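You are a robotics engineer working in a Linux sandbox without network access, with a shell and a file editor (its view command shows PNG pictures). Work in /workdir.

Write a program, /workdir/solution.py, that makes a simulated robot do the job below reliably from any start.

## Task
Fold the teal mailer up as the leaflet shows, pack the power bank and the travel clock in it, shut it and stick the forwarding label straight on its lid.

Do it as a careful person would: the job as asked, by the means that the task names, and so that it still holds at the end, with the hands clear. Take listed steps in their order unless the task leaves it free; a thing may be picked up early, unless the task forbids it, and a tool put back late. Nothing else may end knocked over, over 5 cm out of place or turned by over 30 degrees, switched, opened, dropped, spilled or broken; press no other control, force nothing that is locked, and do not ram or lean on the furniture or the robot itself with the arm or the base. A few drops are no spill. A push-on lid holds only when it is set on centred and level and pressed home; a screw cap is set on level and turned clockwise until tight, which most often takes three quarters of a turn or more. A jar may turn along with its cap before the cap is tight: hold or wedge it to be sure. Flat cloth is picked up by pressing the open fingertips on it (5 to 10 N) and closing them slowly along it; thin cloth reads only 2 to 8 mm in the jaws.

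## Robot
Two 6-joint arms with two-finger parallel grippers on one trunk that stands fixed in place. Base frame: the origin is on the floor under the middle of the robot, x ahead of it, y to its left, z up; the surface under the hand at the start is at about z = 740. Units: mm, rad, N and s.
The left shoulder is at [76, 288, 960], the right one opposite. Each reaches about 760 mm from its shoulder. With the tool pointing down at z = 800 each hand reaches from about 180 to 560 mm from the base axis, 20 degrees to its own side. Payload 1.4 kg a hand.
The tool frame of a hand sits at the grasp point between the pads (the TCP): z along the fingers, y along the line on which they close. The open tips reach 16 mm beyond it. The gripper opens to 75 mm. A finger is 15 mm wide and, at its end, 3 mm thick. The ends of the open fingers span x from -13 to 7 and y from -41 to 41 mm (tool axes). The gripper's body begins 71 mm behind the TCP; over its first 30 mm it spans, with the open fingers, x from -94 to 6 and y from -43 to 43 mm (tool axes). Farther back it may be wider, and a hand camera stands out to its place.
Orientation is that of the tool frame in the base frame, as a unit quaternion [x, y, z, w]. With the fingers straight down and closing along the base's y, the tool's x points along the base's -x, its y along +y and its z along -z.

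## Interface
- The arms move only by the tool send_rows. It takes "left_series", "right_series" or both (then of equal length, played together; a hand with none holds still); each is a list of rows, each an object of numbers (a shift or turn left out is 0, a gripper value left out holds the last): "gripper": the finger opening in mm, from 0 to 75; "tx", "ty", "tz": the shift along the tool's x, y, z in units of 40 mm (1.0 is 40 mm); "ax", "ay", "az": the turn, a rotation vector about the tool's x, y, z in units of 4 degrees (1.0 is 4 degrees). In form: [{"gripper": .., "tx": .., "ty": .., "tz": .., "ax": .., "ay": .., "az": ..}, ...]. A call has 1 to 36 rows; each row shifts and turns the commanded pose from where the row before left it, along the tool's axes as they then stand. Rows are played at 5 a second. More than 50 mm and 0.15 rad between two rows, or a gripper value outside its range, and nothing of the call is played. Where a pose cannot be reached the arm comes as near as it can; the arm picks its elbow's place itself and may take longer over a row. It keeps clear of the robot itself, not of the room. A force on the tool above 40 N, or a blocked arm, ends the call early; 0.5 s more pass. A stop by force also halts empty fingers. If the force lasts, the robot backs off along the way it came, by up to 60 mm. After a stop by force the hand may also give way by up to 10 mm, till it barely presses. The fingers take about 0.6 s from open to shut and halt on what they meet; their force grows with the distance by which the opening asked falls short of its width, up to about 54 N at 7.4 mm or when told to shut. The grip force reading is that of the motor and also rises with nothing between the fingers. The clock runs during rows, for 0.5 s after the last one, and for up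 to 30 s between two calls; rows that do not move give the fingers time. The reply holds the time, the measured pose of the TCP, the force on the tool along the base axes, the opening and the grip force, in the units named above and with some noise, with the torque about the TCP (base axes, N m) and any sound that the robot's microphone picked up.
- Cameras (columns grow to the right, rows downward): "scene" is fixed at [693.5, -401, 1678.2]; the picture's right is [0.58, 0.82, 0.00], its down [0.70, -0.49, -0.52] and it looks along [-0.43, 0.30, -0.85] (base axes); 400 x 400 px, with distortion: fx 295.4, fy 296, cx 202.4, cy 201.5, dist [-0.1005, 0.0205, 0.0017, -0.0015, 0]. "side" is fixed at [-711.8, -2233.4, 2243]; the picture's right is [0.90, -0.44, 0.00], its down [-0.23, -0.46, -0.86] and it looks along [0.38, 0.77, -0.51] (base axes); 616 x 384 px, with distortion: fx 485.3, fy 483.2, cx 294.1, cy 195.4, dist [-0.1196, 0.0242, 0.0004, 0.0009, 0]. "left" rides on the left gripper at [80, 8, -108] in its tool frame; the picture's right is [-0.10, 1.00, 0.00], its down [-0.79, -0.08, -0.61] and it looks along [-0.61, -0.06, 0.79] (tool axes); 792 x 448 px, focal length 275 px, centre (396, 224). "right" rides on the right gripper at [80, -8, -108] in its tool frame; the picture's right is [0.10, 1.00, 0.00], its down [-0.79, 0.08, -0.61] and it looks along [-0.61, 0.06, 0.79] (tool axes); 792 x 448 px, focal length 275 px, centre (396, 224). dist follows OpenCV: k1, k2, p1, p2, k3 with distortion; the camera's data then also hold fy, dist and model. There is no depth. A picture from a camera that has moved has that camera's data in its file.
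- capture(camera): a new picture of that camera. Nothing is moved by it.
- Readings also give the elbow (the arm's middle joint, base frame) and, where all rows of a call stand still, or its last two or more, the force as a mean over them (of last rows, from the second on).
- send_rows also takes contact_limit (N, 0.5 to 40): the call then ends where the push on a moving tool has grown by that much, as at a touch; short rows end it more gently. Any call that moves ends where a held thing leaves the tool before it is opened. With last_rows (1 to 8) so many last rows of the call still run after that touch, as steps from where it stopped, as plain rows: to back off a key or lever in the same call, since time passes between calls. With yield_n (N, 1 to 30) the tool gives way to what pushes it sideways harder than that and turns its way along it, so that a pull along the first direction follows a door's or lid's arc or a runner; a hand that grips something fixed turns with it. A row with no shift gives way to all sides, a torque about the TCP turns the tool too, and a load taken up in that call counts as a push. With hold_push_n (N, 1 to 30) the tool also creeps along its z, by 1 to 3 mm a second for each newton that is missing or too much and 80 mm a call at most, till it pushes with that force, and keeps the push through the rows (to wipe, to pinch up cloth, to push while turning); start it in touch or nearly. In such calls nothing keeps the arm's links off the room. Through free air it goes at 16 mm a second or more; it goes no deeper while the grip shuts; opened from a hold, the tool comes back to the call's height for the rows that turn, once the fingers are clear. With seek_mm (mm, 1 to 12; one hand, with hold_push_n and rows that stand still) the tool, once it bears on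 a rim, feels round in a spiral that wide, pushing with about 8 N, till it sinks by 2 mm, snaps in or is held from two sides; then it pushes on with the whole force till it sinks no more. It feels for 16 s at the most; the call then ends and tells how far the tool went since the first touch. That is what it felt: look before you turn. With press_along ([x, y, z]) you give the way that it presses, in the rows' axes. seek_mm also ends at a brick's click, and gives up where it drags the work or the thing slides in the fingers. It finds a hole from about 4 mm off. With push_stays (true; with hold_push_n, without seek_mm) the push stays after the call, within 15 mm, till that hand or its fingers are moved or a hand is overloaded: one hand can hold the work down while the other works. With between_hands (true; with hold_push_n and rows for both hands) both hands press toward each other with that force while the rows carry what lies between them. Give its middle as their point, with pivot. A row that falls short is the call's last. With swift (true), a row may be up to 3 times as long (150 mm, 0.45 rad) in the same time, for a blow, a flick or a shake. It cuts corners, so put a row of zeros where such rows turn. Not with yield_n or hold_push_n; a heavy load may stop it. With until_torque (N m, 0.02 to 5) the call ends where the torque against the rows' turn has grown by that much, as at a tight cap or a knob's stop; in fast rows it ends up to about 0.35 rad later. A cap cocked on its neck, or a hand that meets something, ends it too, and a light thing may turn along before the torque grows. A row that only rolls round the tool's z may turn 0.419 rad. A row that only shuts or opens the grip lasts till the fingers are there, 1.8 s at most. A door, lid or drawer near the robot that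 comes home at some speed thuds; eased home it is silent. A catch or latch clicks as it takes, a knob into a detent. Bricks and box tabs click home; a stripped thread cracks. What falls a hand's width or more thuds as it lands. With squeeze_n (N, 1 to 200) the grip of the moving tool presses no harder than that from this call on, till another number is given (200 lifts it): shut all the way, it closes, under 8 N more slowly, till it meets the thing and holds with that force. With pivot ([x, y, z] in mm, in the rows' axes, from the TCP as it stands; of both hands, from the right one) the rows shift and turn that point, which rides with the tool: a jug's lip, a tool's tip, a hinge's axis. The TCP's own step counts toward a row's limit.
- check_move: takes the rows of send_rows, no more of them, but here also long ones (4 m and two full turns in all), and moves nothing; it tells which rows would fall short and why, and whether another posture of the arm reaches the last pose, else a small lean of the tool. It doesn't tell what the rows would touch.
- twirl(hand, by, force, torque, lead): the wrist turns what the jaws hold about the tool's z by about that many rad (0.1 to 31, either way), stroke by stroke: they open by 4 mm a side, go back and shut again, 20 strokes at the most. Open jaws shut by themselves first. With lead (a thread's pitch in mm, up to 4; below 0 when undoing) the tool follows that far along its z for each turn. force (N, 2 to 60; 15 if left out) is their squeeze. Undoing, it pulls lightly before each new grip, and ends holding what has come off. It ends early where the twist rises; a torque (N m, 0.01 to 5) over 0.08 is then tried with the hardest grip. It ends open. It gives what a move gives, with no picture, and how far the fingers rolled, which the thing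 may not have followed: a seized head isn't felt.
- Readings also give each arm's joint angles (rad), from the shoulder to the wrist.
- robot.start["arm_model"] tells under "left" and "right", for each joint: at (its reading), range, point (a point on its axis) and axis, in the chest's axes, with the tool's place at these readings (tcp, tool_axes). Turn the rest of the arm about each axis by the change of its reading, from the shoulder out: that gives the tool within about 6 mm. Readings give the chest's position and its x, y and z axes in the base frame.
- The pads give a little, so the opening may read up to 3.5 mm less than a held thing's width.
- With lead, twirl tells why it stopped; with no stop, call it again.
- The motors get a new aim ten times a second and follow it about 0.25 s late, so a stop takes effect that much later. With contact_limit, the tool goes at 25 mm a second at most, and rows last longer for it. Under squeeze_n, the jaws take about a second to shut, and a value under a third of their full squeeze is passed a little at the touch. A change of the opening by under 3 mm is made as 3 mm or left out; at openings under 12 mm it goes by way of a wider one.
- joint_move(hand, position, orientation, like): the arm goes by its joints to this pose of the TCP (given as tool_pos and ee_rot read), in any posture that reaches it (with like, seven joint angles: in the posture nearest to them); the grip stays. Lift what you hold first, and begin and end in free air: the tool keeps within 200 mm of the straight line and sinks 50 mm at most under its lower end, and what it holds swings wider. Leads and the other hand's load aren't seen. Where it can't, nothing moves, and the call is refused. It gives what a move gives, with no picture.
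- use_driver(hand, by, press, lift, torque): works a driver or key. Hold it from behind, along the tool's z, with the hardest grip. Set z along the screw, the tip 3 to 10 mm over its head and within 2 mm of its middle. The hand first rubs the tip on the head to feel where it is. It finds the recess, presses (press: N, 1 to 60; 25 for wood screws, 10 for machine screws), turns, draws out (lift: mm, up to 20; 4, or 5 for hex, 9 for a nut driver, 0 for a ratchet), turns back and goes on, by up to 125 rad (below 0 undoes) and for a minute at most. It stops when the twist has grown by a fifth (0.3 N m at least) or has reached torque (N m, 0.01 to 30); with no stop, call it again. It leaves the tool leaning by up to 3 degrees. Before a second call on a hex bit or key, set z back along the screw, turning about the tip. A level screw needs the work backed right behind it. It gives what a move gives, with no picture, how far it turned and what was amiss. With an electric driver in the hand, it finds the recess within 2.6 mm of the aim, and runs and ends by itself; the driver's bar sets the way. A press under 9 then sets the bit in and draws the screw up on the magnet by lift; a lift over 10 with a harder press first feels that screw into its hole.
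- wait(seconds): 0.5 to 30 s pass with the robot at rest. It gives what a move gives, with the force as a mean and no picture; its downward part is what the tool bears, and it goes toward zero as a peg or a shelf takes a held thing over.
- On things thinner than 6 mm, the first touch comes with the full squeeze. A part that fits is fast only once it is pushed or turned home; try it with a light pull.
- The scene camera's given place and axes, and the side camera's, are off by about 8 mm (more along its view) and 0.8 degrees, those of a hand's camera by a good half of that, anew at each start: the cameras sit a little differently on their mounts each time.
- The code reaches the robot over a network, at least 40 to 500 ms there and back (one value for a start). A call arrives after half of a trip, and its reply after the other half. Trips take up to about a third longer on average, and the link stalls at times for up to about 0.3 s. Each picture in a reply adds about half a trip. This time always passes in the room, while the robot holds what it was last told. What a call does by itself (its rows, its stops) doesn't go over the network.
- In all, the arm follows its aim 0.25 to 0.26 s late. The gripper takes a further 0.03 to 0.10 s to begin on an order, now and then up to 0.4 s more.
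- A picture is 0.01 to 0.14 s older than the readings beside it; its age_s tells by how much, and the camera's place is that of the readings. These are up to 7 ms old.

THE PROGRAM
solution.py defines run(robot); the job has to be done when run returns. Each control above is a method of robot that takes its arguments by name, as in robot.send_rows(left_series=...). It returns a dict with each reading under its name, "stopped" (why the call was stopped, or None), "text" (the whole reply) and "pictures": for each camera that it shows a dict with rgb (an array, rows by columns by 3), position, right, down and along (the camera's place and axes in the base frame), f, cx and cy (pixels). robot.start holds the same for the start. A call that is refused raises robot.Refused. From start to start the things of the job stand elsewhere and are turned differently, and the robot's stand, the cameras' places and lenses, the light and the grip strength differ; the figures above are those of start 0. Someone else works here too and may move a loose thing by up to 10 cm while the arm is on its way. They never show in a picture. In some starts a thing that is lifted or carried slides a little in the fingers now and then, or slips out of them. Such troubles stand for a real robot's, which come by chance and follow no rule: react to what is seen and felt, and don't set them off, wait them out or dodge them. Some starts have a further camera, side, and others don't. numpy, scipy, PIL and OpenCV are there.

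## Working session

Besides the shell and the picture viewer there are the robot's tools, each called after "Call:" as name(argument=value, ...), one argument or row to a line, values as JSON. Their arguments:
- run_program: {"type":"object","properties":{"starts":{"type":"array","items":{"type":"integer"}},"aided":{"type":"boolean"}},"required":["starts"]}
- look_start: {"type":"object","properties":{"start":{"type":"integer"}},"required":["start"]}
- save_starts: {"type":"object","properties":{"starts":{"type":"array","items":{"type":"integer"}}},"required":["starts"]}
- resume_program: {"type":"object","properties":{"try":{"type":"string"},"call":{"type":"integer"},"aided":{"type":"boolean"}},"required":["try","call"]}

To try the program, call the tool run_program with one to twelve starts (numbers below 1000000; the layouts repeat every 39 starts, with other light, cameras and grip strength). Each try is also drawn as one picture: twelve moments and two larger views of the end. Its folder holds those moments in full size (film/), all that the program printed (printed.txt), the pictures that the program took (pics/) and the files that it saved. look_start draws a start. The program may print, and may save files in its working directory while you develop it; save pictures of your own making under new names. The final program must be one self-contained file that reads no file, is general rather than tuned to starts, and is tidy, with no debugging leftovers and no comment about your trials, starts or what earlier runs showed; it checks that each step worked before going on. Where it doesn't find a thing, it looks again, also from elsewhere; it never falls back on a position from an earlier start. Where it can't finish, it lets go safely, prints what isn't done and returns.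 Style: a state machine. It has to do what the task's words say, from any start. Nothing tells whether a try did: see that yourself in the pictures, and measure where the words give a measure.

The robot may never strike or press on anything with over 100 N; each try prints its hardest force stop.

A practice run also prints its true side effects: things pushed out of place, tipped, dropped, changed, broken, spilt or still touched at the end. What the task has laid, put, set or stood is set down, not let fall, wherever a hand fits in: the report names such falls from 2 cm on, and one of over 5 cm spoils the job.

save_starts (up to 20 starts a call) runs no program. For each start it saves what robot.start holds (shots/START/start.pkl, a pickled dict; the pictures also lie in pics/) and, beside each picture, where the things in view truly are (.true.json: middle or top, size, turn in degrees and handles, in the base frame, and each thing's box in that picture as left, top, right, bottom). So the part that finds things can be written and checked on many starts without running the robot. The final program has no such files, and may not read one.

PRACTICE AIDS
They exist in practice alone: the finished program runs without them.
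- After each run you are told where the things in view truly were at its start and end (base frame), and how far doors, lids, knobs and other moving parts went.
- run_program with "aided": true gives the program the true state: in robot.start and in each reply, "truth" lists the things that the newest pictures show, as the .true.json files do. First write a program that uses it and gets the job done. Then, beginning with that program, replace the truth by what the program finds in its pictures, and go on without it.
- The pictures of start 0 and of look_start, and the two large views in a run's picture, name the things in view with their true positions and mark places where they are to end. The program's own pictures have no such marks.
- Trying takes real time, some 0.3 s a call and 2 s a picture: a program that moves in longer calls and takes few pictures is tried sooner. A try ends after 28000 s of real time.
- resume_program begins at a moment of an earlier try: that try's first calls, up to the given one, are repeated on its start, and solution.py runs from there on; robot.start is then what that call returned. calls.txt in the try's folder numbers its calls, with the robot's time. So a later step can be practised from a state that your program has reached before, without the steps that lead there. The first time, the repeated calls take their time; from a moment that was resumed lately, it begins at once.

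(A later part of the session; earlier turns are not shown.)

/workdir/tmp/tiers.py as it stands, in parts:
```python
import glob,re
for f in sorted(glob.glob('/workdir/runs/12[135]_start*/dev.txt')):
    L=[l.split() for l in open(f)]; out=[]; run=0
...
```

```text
truly, parts that move: teal mailer left lid wing turns from 90 (shut) to 0 (open) degrees: 0 at the start, 0 to 168.1 on the way, 89.9 at the end; teal mailer lid turns from 90 (shut) to 0 (open) degrees: 0 at the start, -25.2 to 86.4 on the way, 53.4 at the end; teal mailer left back ear turns from 90 (shut) to 0 (open) degrees: 0 at the start, -28.3 to 156.3 on the way, 89.5 at the end; teal mailer back wall turns from 90 (shut) to 0 (open) degrees: -0 at the start, -4.3 to 148.3 on the way, 91.2 at the end; teal mailer tuck flap turns from 90 (shut) to 0 (open) degrees: 0 at the start, 0 to 128.1 on the way, 60.8 at the end; teal mailer left inner wall turns from 90 (shut) to 0 (open) degrees: 0 at the start, -0.1 to 111.6 on the way, 96.5 at the end; teal mailer right lid wing turns from 90 (shut) to 0 (open) degrees: 0 at the start, 0 to 168 on the way, 90 at the end; teal mailer left wall top turns from 90 (shut) to 0 (open) degrees: 0 at the start, -0.2 to 93.3 on the way, 82.8 at the end

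start 89: the program ran to its end; ended at 1994 s after 948 calls; force stops 1, the hardest at 40 N; side effects: none; picture: runs/126_start89/film.png
truly, at the start (base frame, mm): teal mailer middle [364.0, -42.0, 741.0], turned -17.0 degrees; power bank middle [398.0, -447.0, 748.0], turned -84.0 degrees; teal mailer inside top [365.0, -38.0, 743.0], turned -17.0 degrees; travel clock middle [387.0, -299.0, 749.0], turned 105.0 degrees; forwarding label middle [273.0, 384.0, 815.0], turned -94.0 degrees; teal mailer left back ear middle [284.0, 73.0, 741.0], turned to 0.0 degrees (shut 90.0, open 0.0); teal mailer left outer wall middle [249.0, -8.0, 741.0], turned to -0.0 degrees (shut 90.0, open 0.0); teal mailer left wall top middle [216.0, 2.0, 741.0], turned to -0.0 degrees (shut 90.0, open 0.0); teal mailer left inner wall middle [183.0, 12.0, 741.0], turned to -0.0 degrees (shut 90.0, open 0.0); teal mailer back wall middle [389.0, 42.0, 741.0], turned to -0.0 degrees (shut 90.0, open 0.0); teal mailer left lid wing middle [318.0, 154.0, 741.0], turned to 0.0 degrees (shut 90.0, open 0.0); teal mailer left front ear middle [234.0, -93.0, 741.0], turned to -0.0 degrees (shut 90.0, open 0.0); teal mailer front wall middle [339.0, -126.0, 741.0], turned to 0.0 degrees (shut 90.0, open 0.0); teal mailer lid middle [414.0, 125.0, 741.0], turned to 0.0 degrees (shut 90.0, open 0.0); teal mailer right front ear middle [444.0, -157.0, 741.0], turned to -0.0 degrees (shut 90.0, open 0.0); teal mailer right back ear middle [494.0, 9.0, 741.0], turned to -0.0 degrees (shut 90.0, open 0.0)
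truly, at the end (base frame, mm): teal mailer middle [435.0, 19.0, 741.0], turned -129.0 degrees; power bank middle [460.0, 36.0, 751.0], turned -130.0 degrees; teal mailer inside top [439.0, 16.0, 743.0], turned -129.0 degrees; forwarding label middle [421.0, 8.0, 804.0], turned -129.0 degrees; label feeder middle [320.0, 381.0, 777.0], turned -95.0 degrees; teal mailer right wall top middle [382.0, -47.0, 805.0], turned to 82.2 degrees (shut 90.0, open 0.0); teal mailer right back ear middle [406.0, -67.0, 771.0], turned to 89.5 degrees (shut 90.0, open 0.0); teal mailer right outer wall middle [380.0, -50.0, 773.0], turned to 89.6 degrees (shut 90.0, open 0.0); teal mailer right inner wall middle [384.0, -44.0, 774.0], turned to 97.1 degrees (shut 90.0, open 0.0); teal mailer right lid wing middle [388.0, -42.0, 779.0], turned to 90.0 degrees (shut 90.0, open 0.0); teal mailer right front ear middle [357.0, -27.0, 772.0], turned to 89.5 degrees (shut 90.0, open 0.0); teal mailer front wall middle [391.0, 55.0, 773.0], turned to 89.3 degrees (shut 90.0, open 0.0); teal mailer tuck flap middle [394.0, 53.0, 772.0], turned to 88.2 degrees (shut 90.0, open 0.0); teal mailer left front ear middle [464.0, 105.0, 772.0], turned to 89.5 degrees (shut 90.0, open 0.0); teal mailer left wall top middle [489.0, 85.0, 805.0], turned to 87.0 degrees (shut 90.0, open 0.0); teal mailer left lid wing middle [485.0, 78.0, 779.0], turned to 89.1 degrees (shut 90.0, open 0.0)
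truly, parts that move: teal mailer left back ear turns from 90 (shut) to 0 (open) degrees: 0 at the start, -13.8 to 161.3 on the way, 89.5 at the end; teal mailer left outer wall turns from 90 (shut) to 0 (open) degrees: -0 at the start, -0.9 to 90.4 on the way, 89.6 at the end; teal mailer left wall top turns from 90 (shut) to 0 (open) degrees: -0 at the start, -0.1 to 99.2 on the way, 87 at the end; teal mailer left inner wall turns from 90 (shut) to 0 (open) degrees: -0 at the start, -0 to 110.6 on the way, 92.4 at the end; teal mailer back wall turns from 90 (shut) to 0 (open) degrees: -0 at the start, -4.2 to 148.5 on the way, 91.1 at the end; teal mailer left lid wing turns from 90 (shut) to 0 (open) degrees: 0 at the start, 0 to 167.3 on the way, 89.1 at the end; teal mailer left front ear turns from 90 (shut) to 0 (open) degrees: -0 at the start, -50.4 to 165.5 on the way, 89.5 at the end; teal mailer front wall turns from 90 (shut) to 0 (open) degrees: 0 at the start, 0 to 154.2 on the way, 89.3 at the end

start 92: the program ran to its end; ended at 2053 s after 877 calls; force stops 0; side effects: none; picture: runs/126_start92/film.png
truly, at the start (base frame, mm): teal mailer middle [329.0, 78.0, 741.0], turned -43.0 degrees; power bank middle [543.0, -220.0, 748.0], turned 126.0 degrees; teal mailer inside top [332.0, 81.0, 743.0], turned -43.0 degrees; travel clock middle [297.0, -249.0, 749.0], turned 152.0 degrees; forwarding label middle [433.0, 411.0, 815.0], turned -112.0 degrees; teal mailer left outer wall middle [242.0, 160.0, 741.0], turned to 0.0 degrees (shut 90.0, open 0.0); teal mailer left back ear middle [309.0, 216.0, 741.0], turned to 0.0 degrees (shut 90.0, open 0.0); teal mailer back wall middle [390.0, 142.0, 741.0], turned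 to -0.0 degrees (shut 90.0, open 0.0); teal mailer left wall top middle [217.0, 184.0, 741.0], turned to -0.0 degrees (shut 90.0, open 0.0); teal mailer left front ear middle [190.0, 90.0, 741.0], turned to -0.0 degrees (shut 90.0, open 0.0); teal mailer front wall middle [269.0, 14.0, 741.0], turned to 0.0 degrees (shut 90.0, open 0.0); teal mailer left inner wall middle [192.0, 207.0, 741.0], turned to -0.0 degrees (shut 90.0, open 0.0); teal mailer left lid wing middle [376.0, 274.0, 741.0], turned to 0.0 degrees (shut 90.0, open 0.0); teal mailer lid middle [449.0, 205.0, 741.0], turned to 0.0 degrees (shut 90.0, open 0.0); teal mailer right front ear middle [350.0, -61.0, 741.0], turned to -0.0 degrees (shut 90.0, open 0.0); teal mailer right outer wall middle [417.0, -5.0, 741.0], turned to 0.0 degrees (shut 90.0, open 0.0)
truly, at the end (base frame, mm): teal mailer middle [432.0, 18.0, 741.0], turned -127.0 degrees; power bank middle [459.0, 38.0, 751.0], turned 51.0 degrees; teal mailer inside top [436.0, 16.0, 743.0], turned -127.0 degrees; travel clock middle [421.0, -11.0, 752.0], turned 53.0 degrees; forwarding label middle [418.0, 4.0, 804.0], turned -127.0 degrees; label feeder middle [478.0, 393.0, 777.0], turned -112.0 degrees; teal mailer right wall top middle [381.0, -50.0, 805.0], turned to 83.8 degrees (shut 90.0, open 0.0); teal mailer right outer wall middle [379.0, -53.0, 773.0], turned to 89.6 degrees (shut 90.0, open 0.0); teal mailer right back ear middle [406.0, -69.0, 771.0], turned to 89.5 degrees (shut 90.0, open 0.0); teal mailer right inner wall middle [383.0, -47.0, 774.0], turned to 95.5 degrees (shut 90.0, open 0.0); teal mailer right lid wing middle [387.0, -44.0, 779.0], turned to 90.6 degrees (shut 90.0, open 0.0); teal mailer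 right front ear middle [356.0, -31.0, 772.0], turned to 89.5 degrees (shut 90.0, open 0.0); teal mailer front wall middle [387.0, 52.0, 773.0], turned to 89.4 degrees (shut 90.0, open 0.0); teal mailer tuck flap middle [390.0, 50.0, 772.0], turned to 88.2 degrees (shut 90.0, open 0.0); teal mailer left wall top middle [484.0, 86.0, 805.0], turned to 82.3 degrees (shut 90.0, open 0.0); teal mailer left outer wall middle [486.0, 89.0, 773.0], turned to 89.6 degrees (shut 90.0, open 0.0)
truly, parts that move: teal mailer left outer wall turns from 90 (shut) to 0 (open) degrees: 0 at the start, -7.9 to 90.4 on the way, 89.6 at the end; teal mailer left back ear turns from 90 (shut) to 0 (open) degrees: 0 at the start, -28.1 to 160.7 on the way, 89.5 at the end; teal mailer back wall turns from 90 (shut) to 0 (open) degrees: -0 at the start, -3.9 to 148.3 on the way, 91 at the end; teal mailer left wall top turns from 90 (shut) to 0 (open) degrees: -0 at the start, -0.1 to 98.3 on the way, 82.3 at the end; teal mailer left front ear turns from 90 (shut) to 0 (open) degrees: -0 at the start, -49.6 to 170.5 on the way, 89.5 at the end; teal mailer front wall turns from 90 (shut) to 0 (open) degrees: 0 at the start, 0 to 153.9 on the way, 89.4 at the end; teal mailer left inner wall turns from 90 (shut) to 0 (open) degrees: -0 at the start, -0.1 to 111.2 on the way, 97 at the end; teal mailer left lid wing turns from 90 (shut) to 0 (open) degrees: 0 at the start, -14.7 to 168.2 on the way, 90.6 at the end

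start 96: the program ran to its end; ended at 1789 s after 849 calls; force stops 0; side effects: none; picture: runs/126_start96/film.png
truly, at the start (base frame, mm): teal mailer middle [365.0, 21.0, 741.0], turned -35.0 degrees; power bank middle [504.0, -402.0, 748.0], turned -60.0 degrees; teal mailer inside top [367.0, 24.0, 743.0], turned -35.0 degrees; travel clock middle [326.0, -241.0, 749.0], turned -143.0 degrees; forwarding label middle [293.0, 383.0, 815.0], turned -120.0 degrees; teal mailer left outer wall middle [266.0, 89.0, 741.0], turned to -0.0 degrees (shut 90.0, open 0.0); teal mailer left back ear middle [324.0, 155.0, 741.0], turned to 0.0 degrees (shut 90.0, open 0.0); teal mailer left wall top middle [237.0, 109.0, 741.0], turned to 0.0 degrees (shut 90.0, open 0.0); teal mailer back wall middle [415.0, 94.0, 741.0], turned to -0.0 degrees (shut 90.0, open 0.0); teal mailer left inner wall middle [209.0, 129.0, 741.0], turned to 0.0 degrees (shut 90.0, open 0.0); teal mailer left front ear middle [225.0, 12.0, 741.0], turned to -0.0 degrees (shut 90.0, open 0.0); teal mailer front wall middle [315.0, -51.0, 741.0], turned to 0.0 degrees (shut 90.0, open 0.0); teal mailer left lid wing middle [382.0, 222.0, 741.0], turned to 0.0 degrees (shut 90.0, open 0.0); teal mailer lid middle [464.0, 165.0, 741.0], turned to 0.0 degrees (shut 90.0, open 0.0); teal mailer right back ear middle [505.0, 30.0, 741.0], turned to 0.0 degrees (shut 90.0, open 0.0); teal mailer right outer wall middle [464.0, -47.0, 741.0], turned to -0.0 degrees (shut 90.0, open 0.0)
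truly, at the end (base frame, mm): teal mailer middle [443.0, 22.0, 741.0], turned -130.0 degrees; power bank middle [469.0, 43.0, 751.0], turned -133.0 degrees; teal mailer inside top [446.0, 20.0, 743.0], turned -130.0 degrees; travel clock middle [429.0, -12.0, 752.0], turned -139.0 degrees; forwarding label middle [293.0, 383.0, 815.0], turned -120.0 degrees; label feeder middle [335.0, 359.0, 777.0], turned -120.0 degrees; teal mailer right wall top middle [388.0, -43.0, 805.0], turned to 88.5 degrees (shut 90.0, open 0.0); teal mailer right back ear middle [412.0, -63.0, 771.0], turned to 89.5 degrees (shut 90.0, open 0.0); teal mailer right outer wall middle [386.0, -46.0, 773.0], turned to 89.6 degrees (shut 90.0, open 0.0); teal mailer right inner wall middle [391.0, -40.0, 774.0], turned to 90.8 degrees (shut 90.0, open 0.0); teal mailer right lid wing middle [394.0, -38.0, 779.0], turned to 90.1 degrees (shut 90.0, open 0.0); teal mailer front wall middle [399.0, 59.0, 773.0], turned to 89.3 degrees (shut 90.0, open 0.0); teal mailer right front ear middle [364.0, -23.0, 772.0], turned to 89.5 degrees (shut 90.0, open 0.0); teal mailer tuck flap middle [402.0, 57.0, 772.0], turned to 88.2 degrees (shut 90.0, open 0.0); teal mailer left front ear middle [473.0, 108.0, 772.0], turned to 89.5 degrees (shut 90.0, open 0.0); teal mailer left wall top middle [497.0, 88.0, 805.0], turned to 89.0 degrees (shut 90.0, open 0.0)
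truly, parts that move: teal mailer left outer wall turns from 90 (shut) to 0 (open) degrees: -0 at the start, -4 to 90.4 on the way, 89.6 at the end; teal mailer left back ear turns from 90 (shut) to 0 (open) degrees: 0 at the start, -12.7 to 165.2 on the way, 89.5 at the end; teal mailer left wall top turns from 90 (shut) to 0 (open) degrees: 0 at the start, -0.1 to 99.5 on the way, 89 at the end; teal mailer back wall turns from 90 (shut) to 0 (open) degrees: -0 at the start, -5.9 to 147.6 on the way, 91 at the end; teal mailer left inner wall turns from 90 (shut) to 0 (open) degrees: 0 at the start, 0 to 110.2 on the way, 90.3 at the end; teal mailer left front ear turns from 90 (shut) to 0 (open) degrees: -0 at the start, -44.7 to 166.3 on the way, 89.5 at the end; teal mailer front wall turns from 90 (shut) to 0 (open) degrees: 0 at the start, 0 to 152.5 on the way, 89.3 at the end; teal mailer left lid wing turns from 90 (shut) to 0 (open) degrees: 0 at the start, 0 to 169.2 on the way, 89.1 at the end

start 103: the program ran to its end; ended at 1919 s after 951 calls; force stops 0; side effects: none; picture: runs/126_start103/film.png
truly, at the start (base frame, mm): teal mailer middle [466.0, 130.0, 741.0], turned -158.0 degrees; power bank middle [556.0, -201.0, 748.0], turned 54.0 degrees; teal mailer inside top [467.0, 127.0, 743.0], turned -158.0 degrees; travel clock middle [391.0, -182.0, 749.0], turned 66.0 degrees; forwarding label middle [511.0, 358.0, 815.0], turned -93.0 degrees; teal mailer right front ear middle [331.0, 170.0, 741.0], turned to -0.0 degrees (shut 90.0, open 0.0); teal mailer front wall middle [433.0, 212.0, 741.0], turned to 0.0 degrees (shut 90.0, open 0.0); teal mailer right outer wall middle [354.0, 86.0, 741.0], turned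 to -0.0 degrees (shut 90.0, open 0.0); teal mailer right wall top middle [322.0, 73.0, 741.0], turned to 0.0 degrees (shut 90.0, open 0.0); teal mailer right inner wall middle [290.0, 60.0, 741.0], turned to 0.0 degrees (shut 90.0, open 0.0); teal mailer left front ear middle [536.0, 252.0, 741.0], turned to -0.0 degrees (shut 90.0, open 0.0); teal mailer right back ear middle [396.0, 9.0, 741.0], turned to 0.0 degrees (shut 90.0, open 0.0); label feeder middle [559.0, 355.0, 777.0], turned -93.0 degrees; teal mailer back wall middle [498.0, 48.0, 741.0], turned to -0.0 degrees (shut 90.0, open 0.0); teal mailer left outer wall middle [577.0, 175.0, 741.0], turned to -0.0 degrees (shut 90.0, open 0.0); teal mailer left wall top middle [610.0, 188.0, 741.0], turned to 0.0 degrees (shut 90.0, open 0.0)
truly, at the end (base frame, mm): teal mailer middle [423.0, -9.0, 741.0], turned -129.0 degrees; power bank middle [445.0, 15.0, 751.0], turned 51.0 degrees; teal mailer inside top [426.0, -12.0, 743.0], turned -129.0 degrees; travel clock middle [410.0, -38.0, 752.0], turned 51.0 degrees; forwarding label middle [408.0, -20.0, 804.0], turned -131.0 degrees; teal mailer right wall top middle [369.0, -75.0, 805.0], turned to 88.8 degrees (shut 90.0, open 0.0); teal mailer right back ear middle [393.0, -95.0, 771.0], turned to 89.5 degrees (shut 90.0, open 0.0); teal mailer right outer wall middle [367.0, -78.0, 773.0], turned to 89.6 degrees (shut 90.0, open 0.0); teal mailer right inner wall middle [371.0, -72.0, 774.0], turned to 90.5 degrees (shut 90.0, open 0.0); teal mailer right lid wing middle [375.0, -70.0, 779.0], turned to 89.1 degrees (shut 90.0, open 0.0); teal mailer right front ear middle [344.0, -55.0, 772.0], turned to 89.5 degrees (shut 90.0, open 0.0); label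 feeder middle [555.0, 356.0, 777.0], turned -93.0 degrees; teal mailer lid middle [423.0, -9.0, 802.0], turned to 91.4 degrees (shut 90.0, open 0.0); teal mailer left front ear middle [452.0, 77.0, 772.0], turned to 89.5 degrees (shut 90.0, open 0.0); teal mailer front wall middle [379.0, 27.0, 773.0], turned to 89.4 degrees (shut 90.0, open 0.0); teal mailer tuck flap middle [381.0, 25.0, 772.0], turned to 88.2 degrees (shut 90.0, open 0.0)
truly, parts that move: teal mailer right front ear turns from 90 (shut) to 0 (open) degrees: -0 at the start, -46.7 to 162.6 on the way, 89.5 at the end; teal mailer front wall turns from 90 (shut) to 0 (open) degrees: 0 at the start, 0 to 153.2 on the way, 89.4 at the end; teal mailer right outer wall turns from 90 (shut) to 0 (open) degrees: -0 at the start, -0 to 90.4 on the way, 89.6 at the end; teal mailer right wall top turns from 90 (shut) to 0 (open) degrees: 0 at the start, 0 to 99.5 on the way, 88.8 at the end; teal mailer right inner wall turns from 90 (shut) to 0 (open) degrees: 0 at the start, 0 to 110.8 on the way, 90.5 at the end; teal mailer left front ear turns from 90 (shut) to 0 (open) degrees: -0 at the start, -46.5 to 167.2 on the way, 89.5 at the end; teal mailer right back ear turns from 90 (shut) to 0 (open) degrees: 0 at the start, -26.4 to 165.3 on the way, 89.5 at the end; teal mailer back wall turns from 90 (shut) to 0 (open) degrees: -0 at the start, -5.7 to 148 on the way, 91 at the end

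start 108: the program ran to its end; ended at 2015 s after 979 calls; force stops 0; side effects: none; picture: runs/126_start108/film.png
truly, at the start (base frame, mm): teal mailer middle [427.0, -73.0, 741.0], turned -93.0 degrees; power bank middle [673.0, -256.0, 748.0], turned 63.0 degrees; teal mailer inside top [431.0, -73.0, 743.0], turned -93.0 degrees; travel clock middle [545.0, -278.0, 749.0], turned -41.0 degrees; forwarding label middle [448.0, 387.0, 815.0], turned -103.0 degrees; teal mailer right front ear middle [335.0, -178.0, 741.0], turned to -0.0 degrees (shut 90.0, open 0.0); teal mailer left front ear middle [346.0, 41.0, 741.0], turned to -0.0 degrees (shut 90.0, open 0.0); teal mailer front wall middle [340.0, -69.0, 741.0], turned to 0.0 degrees (shut 90.0, open 0.0); teal mailer right outer wall middle [422.0, -193.0, 741.0], turned to -0.0 degrees (shut 90.0, open 0.0); teal mailer right wall top middle [420.0, -228.0, 741.0], turned to -0.0 degrees (shut 90.0, open 0.0); teal mailer left wall top middle [435.0, 82.0, 741.0], turned to -0.0 degrees (shut 90.0, open 0.0); teal mailer right inner wall middle [418.0, -262.0, 741.0], turned to 0.0 degrees (shut 90.0, open 0.0); teal mailer left inner wall middle [437.0, 116.0, 741.0], turned to 0.0 degrees (shut 90.0, open 0.0); teal mailer left outer wall middle [433.0, 47.0, 741.0], turned to -0.0 degrees (shut 90.0, open 0.0); teal mailer right back ear middle [509.0, -187.0, 741.0], turned to -0.0 degrees (shut 90.0, open 0.0); teal mailer back wall middle [515.0, -77.0, 741.0], turned to -0.0 degrees (shut 90.0, open 0.0)
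truly, at the end (base frame, mm): teal mailer middle [426.0, -31.0, 741.0], turned -129.0 degrees; power bank middle [454.0, -12.0, 751.0], turned 50.0 degrees; teal mailer inside top [429.0, -33.0, 743.0], turned -129.0 degrees; travel clock middle [416.0, -64.0, 752.0], turned -131.0 degrees; forwarding label middle [412.0, -40.0, 804.0], turned -130.0 degrees; label feeder middle [457.0, 379.0, 777.0], turned -103.0 degrees; teal mailer right wall top middle [372.0, -96.0, 805.0], turned to 83.8 degrees (shut 90.0, open 0.0); teal mailer right outer wall middle [370.0, -99.0, 773.0], turned to 89.6 degrees (shut 90.0, open 0.0); teal mailer right back ear middle [396.0, -116.0, 771.0], turned to 89.5 degrees (shut 90.0, open 0.0); teal mailer right inner wall middle [374.0, -94.0, 774.0], turned to 95.5 degrees (shut 90.0, open 0.0); teal mailer right lid wing middle [378.0, -91.0, 779.0], turned to 89.1 degrees (shut 90.0, open 0.0); teal mailer right front ear middle [347.0, -76.0, 772.0], turned to 89.5 degrees (shut 90.0, open 0.0); teal mailer lid middle [426.0, -31.0, 802.0], turned to 91.4 degrees (shut 90.0, open 0.0); teal mailer front wall middle [382.0, 5.0, 773.0], turned to 89.3 degrees (shut 90.0, open 0.0); teal mailer back wall middle [469.0, -66.0, 773.0], turned to 91.0 degrees (shut 90.0, open 0.0); teal mailer tuck flap middle [384.0, 4.0, 772.0], turned to 88.2 degrees (shut 90.0, open 0.0)
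truly, parts that move: teal mailer right front ear turns from 90 (shut) to 0 (open) degrees: -0 at the start, -53.9 to 172 on the way, 89.5 at the end; teal mailer left front ear turns from 90 (shut) to 0 (open) degrees: -0 at the start, -53.9 to 164 on the way, 89.5 at the end; teal mailer front wall turns from 90 (shut) to 0 (open) degrees: 0 at the start, 0 to 155.2 on the way, 89.3 at the end; teal mailer right outer wall turns from 90 (shut) to 0 (open) degrees: -0 at the start, -0 to 90.4 on the way, 89.6 at the end; teal mailer right wall top turns from 90 (shut) to 0 (open) degrees: -0 at the start, -0 to 99.4 on the way, 83.8 at the end; teal mailer left wall top turns from 90 (shut) to 0 (open) degrees: -0 at the start, -0.1 to 97.8 on the way, 83.4 at the end; teal mailer right inner wall turns from 90 (shut) to 0 (open) degrees: 0 at the start, -0.1 to 108 on the way, 95.5 at the end; teal mailer left inner wall turns from 90 (shut) to 0 (open) degrees: 0 at the start, -0.1 to 111.1 on the way, 95.9 at the end

start 111: the program ran to its end; ended at 1675 s after 765 calls; force stops 0; side effects: none; picture: runs/126_start111/film.png
truly, at the start (base frame, mm): teal mailer middle [349.0, 77.0, 741.0], turned -118.0 degrees; power bank middle [413.0, -165.0, 748.0], turned -57.0 degrees; teal mailer inside top [352.0, 75.0, 743.0], turned -118.0 degrees; travel clock middle [278.0, -231.0, 749.0], turned -124.0 degrees; forwarding label middle [484.0, 396.0, 815.0], turned -89.0 degrees; teal mailer left outer wall middle [405.0, 183.0, 741.0], turned to -0.0 degrees (shut 90.0, open 0.0); teal mailer left wall top middle [421.0, 214.0, 741.0], turned to -0.0 degrees (shut 90.0, open 0.0); teal mailer left front ear middle [324.0,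 215.0, 741.0], turned to -0.0 degrees (shut 90.0, open 0.0); teal mailer left inner wall middle [437.0, 244.0, 741.0], turned to 0.0 degrees (shut 90.0, open 0.0); teal mailer left back ear middle [477.0, 133.0, 741.0], turned to 0.0 degrees (shut 90.0, open 0.0); teal mailer right inner wall middle [260.0, -90.0, 741.0], turned to 0.0 degrees (shut 90.0, open 0.0); teal mailer right wall top middle [276.0, -60.0, 741.0], turned to -0.0 degrees (shut 90.0, open 0.0); teal mailer front wall middle [271.0, 118.0, 741.0], turned to 0.0 degrees (shut 90.0, open 0.0); teal mailer right outer wall middle [292.0, -29.0, 741.0], turned to -0.0 degrees (shut 90.0, open 0.0); teal mailer right front ear middle [220.0, 21.0, 741.0], turned to -0.0 degrees (shut 90.0, open 0.0); teal mailer right back ear middle [373.0, -61.0, 741.0], turned to -0.0 degrees (shut 90.0, open 0.0)
truly, at the end (base frame, mm): teal mailer middle [427.0, 16.0, 741.0], turned -129.0 degrees; power bank middle [454.0, 33.0, 751.0], turned -129.0 degrees; teal mailer inside top [430.0, 13.0, 743.0], turned -129.0 degrees; travel clock middle [413.0, -14.0, 752.0], turned -128.0 degrees; forwarding label middle [413.0, 6.0, 804.0], turned -129.0 degrees; teal mailer right wall top middle [373.0, -51.0, 805.0], turned to 85.5 degrees (shut 90.0, open 0.0); label feeder middle [523.0, 397.0, 777.0], turned -88.0 degrees; teal mailer right back ear middle [398.0, -70.0, 771.0], turned to 89.5 degrees (shut 90.0, open 0.0); teal mailer right outer wall middle [371.0, -53.0, 773.0], turned to 89.6 degrees (shut 90.0, open 0.0); teal mailer right inner wall middle [376.0, -48.0, 774.0], turned to 93.8 degrees (shut 90.0, open 0.0); teal mailer right lid wing middle [380.0, -44.0, 779.0], turned to 91.5 degrees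 (shut 90.0, open 0.0); teal mailer right front ear middle [349.0, -31.0, 772.0], turned to 89.5 degrees (shut 90.0, open 0.0); teal mailer front wall middle [382.0, 51.0, 773.0], turned to 89.4 degrees (shut 90.0, open 0.0); teal mailer left front ear middle [455.0, 102.0, 772.0], turned to 89.5 degrees (shut 90.0, open 0.0); teal mailer tuck flap middle [384.0, 49.0, 772.0], turned to 88.2 degrees (shut 90.0, open 0.0); teal mailer left wall top middle [480.0, 83.0, 805.0], turned to 83.1 degrees (shut 90.0, open 0.0)
truly, parts that move: teal mailer left outer wall turns from 90 (shut) to 0 (open) degrees: -0 at the start, -0.3 to 90.4 on the way, 89.6 at the end; teal mailer left wall top turns from 90 (shut) to 0 (open) degrees: -0 at the start, -0.1 to 98.4 on the way, 83.1 at the end; teal mailer left front ear turns from 90 (shut) to 0 (open) degrees: -0 at the start, -52.4 to 172 on the way, 89.5 at the end; teal mailer left inner wall turns from 90 (shut) to 0 (open) degrees: 0 at the start, 0 to 111.2 on the way, 96.2 at the end; teal mailer left back ear turns from 90 (shut) to 0 (open) degrees: 0 at the start, -30.5 to 157.6 on the way, 89.5 at the end; teal mailer right inner wall turns from 90 (shut) to 0 (open) degrees: 0 at the start, 0 to 111.8 on the way, 93.8 at the end; teal mailer right wall top turns from 90 (shut) to 0 (open) degrees: -0 at the start, -0.1 to 98.6 on the way, 85.5 at the end; teal mailer front wall turns from 90 (shut) to 0 (open) degrees: 0 at the start, 0 to 154.7 on the way, 89.4 at the end

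start 77: the program ran to its end; ended at 2429 s after 1204 calls; force stops 0; side effects: none; picture: runs/126_start77/film.png
truly, at the start (base frame, mm): teal mailer middle [387.0, 95.0, 741.0], turned -94.0 degrees; power bank middle [583.0, -214.0, 748.0], turned 152.0 degrees; teal mailer inside top [391.0, 95.0, 743.0], turned -94.0 degrees; travel clock middle [637.0, -88.0, 749.0], turned -104.0 degrees; forwarding label middle [617.0, 310.0, 815.0], turned -62.0 degrees; teal mailer left front ear middle [307.0, 210.0, 741.0], turned to -0.0 degrees (shut 90.0, open 0.0); teal mailer left outer wall middle [394.0, 215.0, 741.0], turned to -0.0 degrees (shut 90.0, open 0.0); teal mailer right inner wall middle [375.0, -94.0, 741.0], turned to 0.0 degrees (shut 90.0, open 0.0); teal mailer left wall top middle [396.0, 250.0, 741.0], turned to 0.0 degrees (shut 90.0, open 0.0); teal mailer right wall top middle [377.0, -59.0, 741.0], turned to -0.0 degrees (shut 90.0, open 0.0); teal mailer left inner wall middle [399.0, 284.0, 741.0], turned to 0.0 degrees (shut 90.0, open 0.0); teal mailer front wall middle [299.0, 101.0, 741.0], turned to 0.0 degrees (shut 90.0, open 0.0); teal mailer right front ear middle [293.0, -9.0, 741.0], turned to -0.0 degrees (shut 90.0, open 0.0); teal mailer right outer wall middle [379.0, -25.0, 741.0], turned to -0.0 degrees (shut 90.0, open 0.0); teal mailer left back ear middle [480.0, 200.0, 741.0], turned to 0.0 degrees (shut 90.0, open 0.0); teal mailer back wall middle [475.0, 90.0, 741.0], turned to -0.0 degrees (shut 90.0, open 0.0)
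truly, at the end (base frame, mm): teal mailer middle [448.0, 21.0, 741.0], turned -127.0 degrees; power bank middle [475.0, 42.0, 751.0], turned 50.0 degrees; teal mailer inside top [451.0, 18.0, 743.0], turned -127.0 degrees; travel clock middle [438.0, -8.0, 752.0], turned -128.0 degrees; forwarding label middle [440.0, 7.0, 804.0], turned -127.0 degrees; teal mailer right wall top middle [397.0, -47.0, 805.0], turned to 84.8 degrees (shut 90.0, open 0.0); teal mailer right outer wall middle [395.0, -50.0, 773.0], turned to 89.6 degrees (shut 90.0, open 0.0); teal mailer right back ear middle [422.0, -66.0, 771.0], turned to 89.5 degrees (shut 90.0, open 0.0); teal mailer right inner wall middle [399.0, -44.0, 774.0], turned to 94.6 degrees (shut 90.0, open 0.0); teal mailer right lid wing middle [403.0, -41.0, 779.0], turned to 90.3 degrees (shut 90.0, open 0.0); teal mailer right front ear middle [372.0, -28.0, 772.0], turned to 89.5 degrees (shut 90.0, open 0.0); teal mailer front wall middle [403.0, 55.0, 773.0], turned to 89.4 degrees (shut 90.0, open 0.0); teal mailer left front ear middle [474.0, 108.0, 772.0], turned to 89.5 degrees (shut 90.0, open 0.0); teal mailer tuck flap middle [405.0, 53.0, 772.0], turned to 88.2 degrees (shut 90.0, open 0.0); teal mailer left wall top middle [499.0, 89.0, 805.0], turned to 86.0 degrees (shut 90.0, open 0.0); teal mailer left lid wing middle [495.0, 81.0, 779.0], turned to 91.7 degrees (shut 90.0, open 0.0)
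truly, parts that move: teal mailer left front ear turns from 90 (shut) to 0 (open) degrees: -0 at the start, -50.8 to 172 on the way, 89.5 at the end; teal mailer left outer wall turns from 90 (shut) to 0 (open) degrees: -0 at the start, -0.1 to 90.4 on the way, 89.6 at the end; teal mailer right inner wall turns from 90 (shut) to 0 (open) degrees: 0 at the start, 0 to 110.3 on the way, 94.6 at the end; teal mailer left wall top turns from 90 (shut) to 0 (open) degrees: 0 at the start, -0.1 to 98.8 on the way, 86 at the end; teal mailer right wall top turns from 90 (shut) to 0 (open) degrees: -0 at the start, -0.1 to 99.5 on the way, 84.8 at the end; teal mailer left inner wall turns from 90 (shut) to 0 (open) degrees: 0 at the start, 0 to 109.7 on the way, 93.4 at the end; teal mailer front wall turns from 90 (shut) to 0 (open) degrees: 0 at the start, 0 to 154.3 on the way, 89.4 at the end; teal mailer right front ear turns from 90 (shut) to 0 (open) degrees: -0 at the start, -50.9 to 172 on the way, 89.5 at the end

start 115: the program ran to its end; ended at 1636 s after 776 calls; force stops 0; side effects: none; picture: runs/126_start115/film.png
truly, at the start (base frame, mm): teal mailer middle [377.0, 9.0, 741.0], turned -84.0 degrees; power bank middle [685.0, -129.0, 748.0], turned -148.0 degrees; teal mailer inside top [381.0, 9.0, 743.0], turned -84.0 degrees; travel clock middle [367.0, -344.0, 749.0], turned -83.0 degrees; forwarding label middle [504.0, 278.0, 815.0], turned -104.0 degrees; teal mailer left front ear middle [279.0, 109.0, 741.0], turned to -0.0 degrees (shut 90.0, open 0.0); teal mailer left outer wall middle [365.0, 128.0, 741.0], turned to -0.0 degrees (shut 90.0, open 0.0); teal mailer front wall middle [289.0, 0.0, 741.0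], turned to 0.0 degrees (shut 90.0, open 0.0); teal mailer left wall top middle [361.0, 163.0, 741.0], turned to -0.0 degrees (shut 90.0, open 0.0); teal mailer left inner wall middle [358.0, 197.0, 741.0], turned to 0.0 degrees (shut 90.0, open 0.0); teal mailer left back ear middle [452.0, 127.0, 741.0], turned to 0.0 degrees (shut 90.0, open 0.0); teal mailer back wall middle [464.0, 17.0, 741.0], turned to -0.0 degrees (shut 90.0, open 0.0); teal mailer right front ear middle [301.0, -110.0, 741.0], turned to -0.0 degrees (shut 90.0, open 0.0); teal mailer right outer wall middle [389.0, -111.0, 741.0], turned to -0.0 degrees (shut 90.0, open 0.0); teal mailer right wall top middle [392.0, -146.0, 741.0], turned to -0.0 degrees (shut 90.0, open 0.0); teal mailer right back ear middle [474.0, -92.0, 741.0], turned to -0.0 degrees (shut 90.0, open 0.0)
truly, at the end (base frame, mm): teal mailer middle [435.0, 27.0, 741.0], turned -127.0 degrees; power bank middle [462.0, 49.0, 751.0], turned -130.0 degrees; teal mailer inside top [438.0, 25.0, 743.0], turned -127.0 degrees; travel clock middle [422.0, -2.0, 752.0], turned -128.0 degrees; forwarding label middle [424.0, 19.0, 804.0], turned -128.0 degrees; teal mailer right wall top middle [383.0, -40.0, 805.0], turned to 83.1 degrees (shut 90.0, open 0.0); teal mailer right outer wall middle [381.0, -43.0, 773.0], turned to 89.6 degrees (shut 90.0, open 0.0); teal mailer right back ear middle [407.0, -59.0, 771.0], turned to 89.5 degrees (shut 90.0, open 0.0); teal mailer right inner wall middle [385.0, -37.0, 774.0], turned to 96.2 degrees (shut 90.0, open 0.0); teal mailer right lid wing middle [389.0, -34.0, 779.0], turned to 90.1 degrees (shut 90.0, open 0.0); teal mailer right front ear middle [358.0, -21.0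, 772.0], turned to 89.5 degrees (shut 90.0, open 0.0); label feeder middle [529.0, 274.0, 777.0], turned -100.0 degrees; teal mailer front wall middle [390.0, 62.0, 773.0], turned to 89.4 degrees (shut 90.0, open 0.0); teal mailer tuck flap middle [392.0, 60.0, 772.0], turned to 88.2 degrees (shut 90.0, open 0.0); teal mailer left front ear middle [461.0, 114.0, 772.0], turned to 89.5 degrees (shut 90.0, open 0.0); teal mailer left wall top middle [486.0, 95.0, 805.0], turned to 81.2 degrees (shut 90.0, open 0.0)
truly, parts that move: teal mailer left front ear turns from 90 (shut) to 0 (open) degrees: -0 at the start, -42.5 to 165.3 on the way, 89.5 at the end; teal mailer left outer wall turns from 90 (shut) to 0 (open) degrees: -0 at the start, -0.1 to 90.4 on the way, 89.6 at the end; teal mailer front wall turns from 90 (shut) to 0 (open) degrees: 0 at the start, 0 to 151.9 on the way, 89.4 at the end; teal mailer left wall top turns from 90 (shut) to 0 (open) degrees: -0 at the start, -0.1 to 89.8 on the way, 81.2 at the end; teal mailer left inner wall turns from 90 (shut) to 0 (open) degrees: 0 at the start, 0 to 111.8 on the way, 98 at the end; teal mailer left back ear turns from 90 (shut) to 0 (open) degrees: 0 at the start, -27.5 to 155.8 on the way, 89.5 at the end; teal mailer back wall turns from 90 (shut) to 0 (open) degrees: -0 at the start, -4.5 to 147.6 on the way, 91 at the end; teal mailer right front ear turns from 90 (shut) to 0 (open) degrees: -0 at the start, -42.1 to 168.8 on the way, 89.5 at the end

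start 102: the program ran to its end; ended at 1790 s after 811 calls; force stops 0; side effects: none; picture: runs/126_start102/film.png
truly, at the start (base frame, mm): teal mailer middle [384.0, -31.0, 741.0], turned -106.0 degrees; power bank middle [515.0, -336.0, 748.0], turned -32.0 degrees; teal mailer inside top [388.0, -32.0, 743.0], turned -106.0 degrees; travel clock middle [399.0, -296.0, 749.0], turned 58.0 degrees; forwarding label middle [595.0, 299.0, 815.0], turned -96.0 degrees; teal mailer left front ear middle [332.0, 99.0, 741.0], turned to -0.0 degrees (shut 90.0, open 0.0); teal mailer front wall middle [300.0, -6.0, 741.0], turned to 0.0 degrees (shut 90.0, open 0.0); teal mailer left outer wall middle [418.0, 84.0, 741.0], turned to -0.0 degrees (shut 90.0, open 0.0); teal mailer left wall top middle [428.0, 118.0, 741.0], turned to -0.0 degrees (shut 90.0, open 0.0); teal mailer right front ear middle [270.0, -112.0, 741.0], turned to -0.0 degrees (shut 90.0, open 0.0); teal mailer left inner wall middle [437.0, 151.0, 741.0], turned to 0.0 degrees (shut 90.0, open 0.0); teal mailer right outer wall middle [350.0, -146.0, 741.0], turned to -0.0 degrees (shut 90.0, open 0.0); teal mailer left back ear middle [498.0, 50.0, 741.0], turned to 0.0 degrees (shut 90.0, open 0.0); teal mailer back wall middle [468.0, -56.0, 741.0], turned to -0.0 degrees (shut 90.0, open 0.0); teal mailer right wall top middle [340.0, -179.0, 741.0], turned to -0.0 degrees (shut 90.0, open 0.0); teal mailer right back ear middle [436.0, -161.0, 741.0], turned to -0.0 degrees (shut 90.0, open 0.0)
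truly, at the end (base frame, mm): teal mailer middle [414.0, 11.0, 741.0], turned -133.0 degrees; power bank middle [440.0, 32.0, 751.0], turned -135.0 degrees; teal mailer inside top [417.0, 8.0, 743.0], turned -133.0 degrees; travel clock middle [400.0, -18.0, 752.0], turned 47.0 degrees; forwarding label middle [401.0, -2.0, 804.0], turned -136.0 degrees; teal mailer right wall top middle [356.0, -52.0, 805.0], turned to 82.5 degrees (shut 90.0, open 0.0); teal mailer right back ear middle [379.0, -73.0, 771.0], turned to 89.5 degrees (shut 90.0, open 0.0); teal mailer right outer wall middle [354.0, -54.0, 773.0], turned to 89.6 degrees (shut 90.0, open 0.0); teal mailer right inner wall middle [358.0, -49.0, 774.0], turned to 96.8 degrees (shut 90.0, open 0.0); teal mailer right lid wing middle [362.0, -47.0, 779.0], turned to 90.2 degrees (shut 90.0, open 0.0); teal mailer right front ear middle [333.0, -30.0, 772.0], turned to 89.5 degrees (shut 90.0, open 0.0); teal mailer front wall middle [372.0, 49.0, 773.0], turned to 89.4 degrees (shut 90.0, open 0.0); teal mailer tuck flap middle [374.0, 47.0, 772.0], turned to 88.2 degrees (shut 90.0, open 0.0); teal mailer left front ear middle [448.0, 95.0, 772.0], turned to 89.5 degrees (shut 90.0, open 0.0); teal mailer left wall top middle [471.0, 73.0, 805.0], turned to 84.5 degrees (shut 90.0, open 0.0); teal mailer left lid wing middle [467.0, 66.0, 779.0], turned to 90.4 degrees (shut 90.0, open 0.0)
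truly, parts that move: teal mailer left front ear turns from 90 (shut) to 0 (open) degrees: -0 at the start, -56.3 to 166.3 on the way, 89.5 at the end; teal mailer front wall turns from 90 (shut) to 0 (open) degrees: 0 at the start, 0 to 155.9 on the way, 89.4 at the end; teal mailer left outer wall turns from 90 (shut) to 0 (open) degrees: -0 at the start, -0.6 to 90.4 on the way, 89.6 at the end; teal mailer left wall top turns from 90 (shut) to 0 (open) degrees: -0 at the start, -0.2 to 97.5 on the way, 84.5 at the end; teal mailer right front ear turns from 90 (shut) to 0 (open) degrees: -0 at the start, -56.3 to 170 on the way, 89.5 at the end; teal mailer left inner wall turns from 90 (shut) to 0 (open) degrees: 0 at the start, 0 to 112 on the way, 94.8 at the end; teal mailer right outer wall turns from 90 (shut) to 0 (open) degrees: -0 at the start, -0 to 90.4 on the way, 89.6 at the end; teal mailer left back ear turns from 90 (shut) to 0 (open) degrees: 0 at the start, -27.9 to 152.5 on the way, 89.5 at the end
```

```bash
cd /workdir; grep -E "XX|!!" runs/126_start*/dev.txt | grep -v "left the tool" | sed 's#runs/126_start##; s#/dev.txt##' | cut -c1-190
```

```text
102:   !! 163 stopped in row 3 (right hand): the arm was blocked; the commanded pose is now the measured one
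102:163 XX a move ended early: stopped in row 3 (right hand): the arm was blocked; the commanded pose is now the measured one fold_back:2599 swing:2547 press:3127 press:2202 play:1129
102:   !! 207 stopped in row 3 (right hand): the arm was blocked; the commanded pose is now the measured one
102:207 XX a move ended early: stopped in row 3 (right hand): the arm was blocked; the commanded pose is now the measured one fold_back:2599 swing:2547 press:3127 press:2202 play:1129
102:   !! 481 heard: click, click
102:   !! 526 heard: click, click
103:367 XX cannot make out how the back_earL stands fold_ears:2622 open_ear:2619 <genexpr>:2619 short:2381 measure:2375
103:403 XX cannot make out how the back_earL stands fold_ears:2622 open_ear:2619 <genexpr>:2619 short:2381 measure:2375
103:434 XX cannot make out how the back_earL stands fold_ears:2622 open_ear:2619 <genexpr>:2619 short:2381 measure:2375
103:468 XX cannot make out how the back_earL stands fold_ears:2622 open_ear:2619 <genexpr>:2619 short:2381 measure:2375
103:   !! 597 heard: click, click
103:   !! 638 heard: click, click
108:43 XX the power bank is not in the fingers raise_ear:2523 stage:2410 site:2402 set_aside:2778 set_down:2754 check_load:2751
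108:103 XX the travel clock is not in the fingers raise_ear:2523 stage:2410 site:2402 set_aside:2778 set_down:2754 check_load:2751
108:   !! 158 left hand out of reach, approached as far as the arm can: row 1 (row 1: the arm can't take that pose from this posture; short by 0.0 mm and 0.052 rad)
108:   !! 504 heard: click, click
108:   !! 547 heard: click, click
108:571 XX the power bank does not stay put pack:2809 pick:2735
108:777 XX the left fingers missed their hold curl_wings:2832 stage:2422 take:3118 take:2241 shut_on:2226
111:   !! 438 heard: click, click
111:   !! 485 heard: click, click
115:   !! 415 heard: click, click
115:   !! 460 heard: click, click
67:   !! 159 right hand out of reach, approached as far as the arm can: row 1 (row 1: the arm can't take that pose from this posture; short by 0.0 mm and 0.087 rad
67:   !! 404 heard: click, click
67:   !! 445 heard: click, click
77:88 XX the travel clock does not stay put raise_ear:2523 stage:2410 site:2401 pick:2735
77:148 XX the travel clock does not stay put raise_ear:2523 stage:2410 site:2401 pick:2735
77:203 XX the travel clock does not stay put raise_ear:2523 stage:2410 site:2401 pick:2735
77:262 XX the travel clock does not stay put raise_ear:2523 stage:2410 site:2401 pick:2735
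77:316 XX the travel clock does not stay put raise_ear:2523 stage:2410 site:2401 pick:2735
77:   !! 747 heard: click, click
77:   !! 870 heard: click, click
77:   !! 932 right hand out of reach, approached as far as the arm can: row 15 (row 15: the arm would meet the other arm; short by 6.0 mm and 0.035 rad)
77:933 XX a move fell short bend_tuck:2823 bite:2536 approach:2215 look:2150 travel:2061 play:1137
81:   !! 428 heard: click, click
81:   !! 468 heard: click, click
81:505 XX the travel clock is not in the fingers pack:2809 pick:2743 check_load:2751
81:679 XX practice abort shut:2855 tuck_in:2865 follow:3168
86:   !! 442 heard: click, click
86:   !! 527 heard: click, click
86:722 XX practice abort shut:2855 tuck_in:2865 follow:3168
86:862 XX no hand can shift the mailer shut:2855 stage:2415 carry:3120 carry:2276 handle:1507
86:874 XX no hand can shift the mailer shut:2855 stage:2415 carry:3120 carry:2276 handle:1507
86:886 XX no hand can shift the mailer shut:2855 stage:2415 carry:3120 carry:2276 handle:1507
86:898 XX no hand can shift the mailer shut:2855 stage:2415 carry:3120 carry:2276 handle:1507
86:910 XX no hand can shift the mailer shut:2855 stage:2415 carry:3120 carry:2276 handle:1507
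86:922 XX no hand can shift the mailer shut:2855 stage:2415 carry:3120 carry:2276 handle:1507
89:   !! 122 stopped in row 2 (right hand): the force on the tool passed its limit at 40 N (the readings are from after the stop); the commanded pose is now the me
89:122 XX a move ended early: stopped in row 2 (right hand): the force on the tool passed its limit at 40 N (the readings are from after the stop); the commanded pose is now the measured one
89:296 XX the mailer has moved fold_ears:2626 poke:2604 stage:2415 carry:3120 carry:2277 take:3118 take:2235 approach:2217
89:   !! 547 heard: click, click
89:   !! 589 heard: click, click
89:   !! 819 left hand out of reach, approached as far as the arm can: row 26 (row 26: the arm would meet the robot's body; short by 1.0 mm and 0.087 rad)
89:820 XX a move fell short peel_label:2900 travel:2061 play:1137
89:   !! 839 left hand out of reach, approached as far as the arm can: row 31 (row 31: the arm would meet the robot's body; short by 3.0 mm and 0.105 rad)
89:840 XX a move fell short peel_label:2900 travel:2061 play:1137
89:   !! 859 left hand out of reach, approached as far as the arm can: row 25 (row 25: the arm would meet the robot's body; short by 1.0 mm and 0.105 rad)
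89:860 XX a move fell short peel_label:2900 travel:2061 play:1137
92:   !! 486 heard: click, click
92:   !! 557 heard: click, click
96:   !! 171 right hand out of reach, approached as far as the arm can: row 1 (row 1: the arm can't take that pose from this posture; short by 0.0 mm and 0.087 rad
96:   !! 461 heard: click, click
96:   !! 507 heard: click, click
96:   !! 588 right hand out of reach, approached as far as the arm can: row 4 (row 4: the arm would meet the other arm; short by 12.0 mm and 0.0 rad)
96:589 XX a move fell short bend_tuck:2824 swing:2551 leg:3124 leg:2173 move:1159 play:1137
96:   !! 746 left hand out of reach, approached as far as the arm can: row 23 (row 23: the arm would meet the robot's body; short by 1.0 mm and 0.052 rad)
96:747 XX a move fell short peel_label:2900 travel:2061 play:1137
96:   !! 766 left hand out of reach, approached as far as the arm can: row 20 (row 20: the arm would meet the robot's body; short by 3.0 mm and 0.087 rad)
96:767 XX a move fell short peel_label:2900 travel:2061 play:1137
96:   !! 786 left hand out of reach, approached as far as the arm can: row 32 (row 32: the arm would meet the robot's body; short by 4.0 mm and 0.087 rad)
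96:787 XX a move fell short peel_label:2900 travel:2061 play:1137
96:   !! 806 left hand out of reach, approached as far as the arm can: row 24 (row 24: the arm would meet the robot's body; short by 2.0 mm and 0.07 rad)
96:807 XX a move fell short peel_label:2900 travel:2061 play:1137
96:   !! 826 left hand out of reach, approached as far as the arm can: row 16 (row 16: the arm would meet the robot's body; short by 6.0 mm and 0.035 rad)
96:827 XX a move fell short peel_label:2900 travel:2061 play:1137
96:   !! 847 left hand out of reach, approached as far as the arm can: row 1 (row 1: the arm would meet the robot's body; short by 14.0 mm and 0.035 rad)
96:848 XX it found no way there; nothing moved peel_label:2901 arrive:2178 leg:3124 leg:2173 move:1159 play:1135 stay:1143 _answer:53
```

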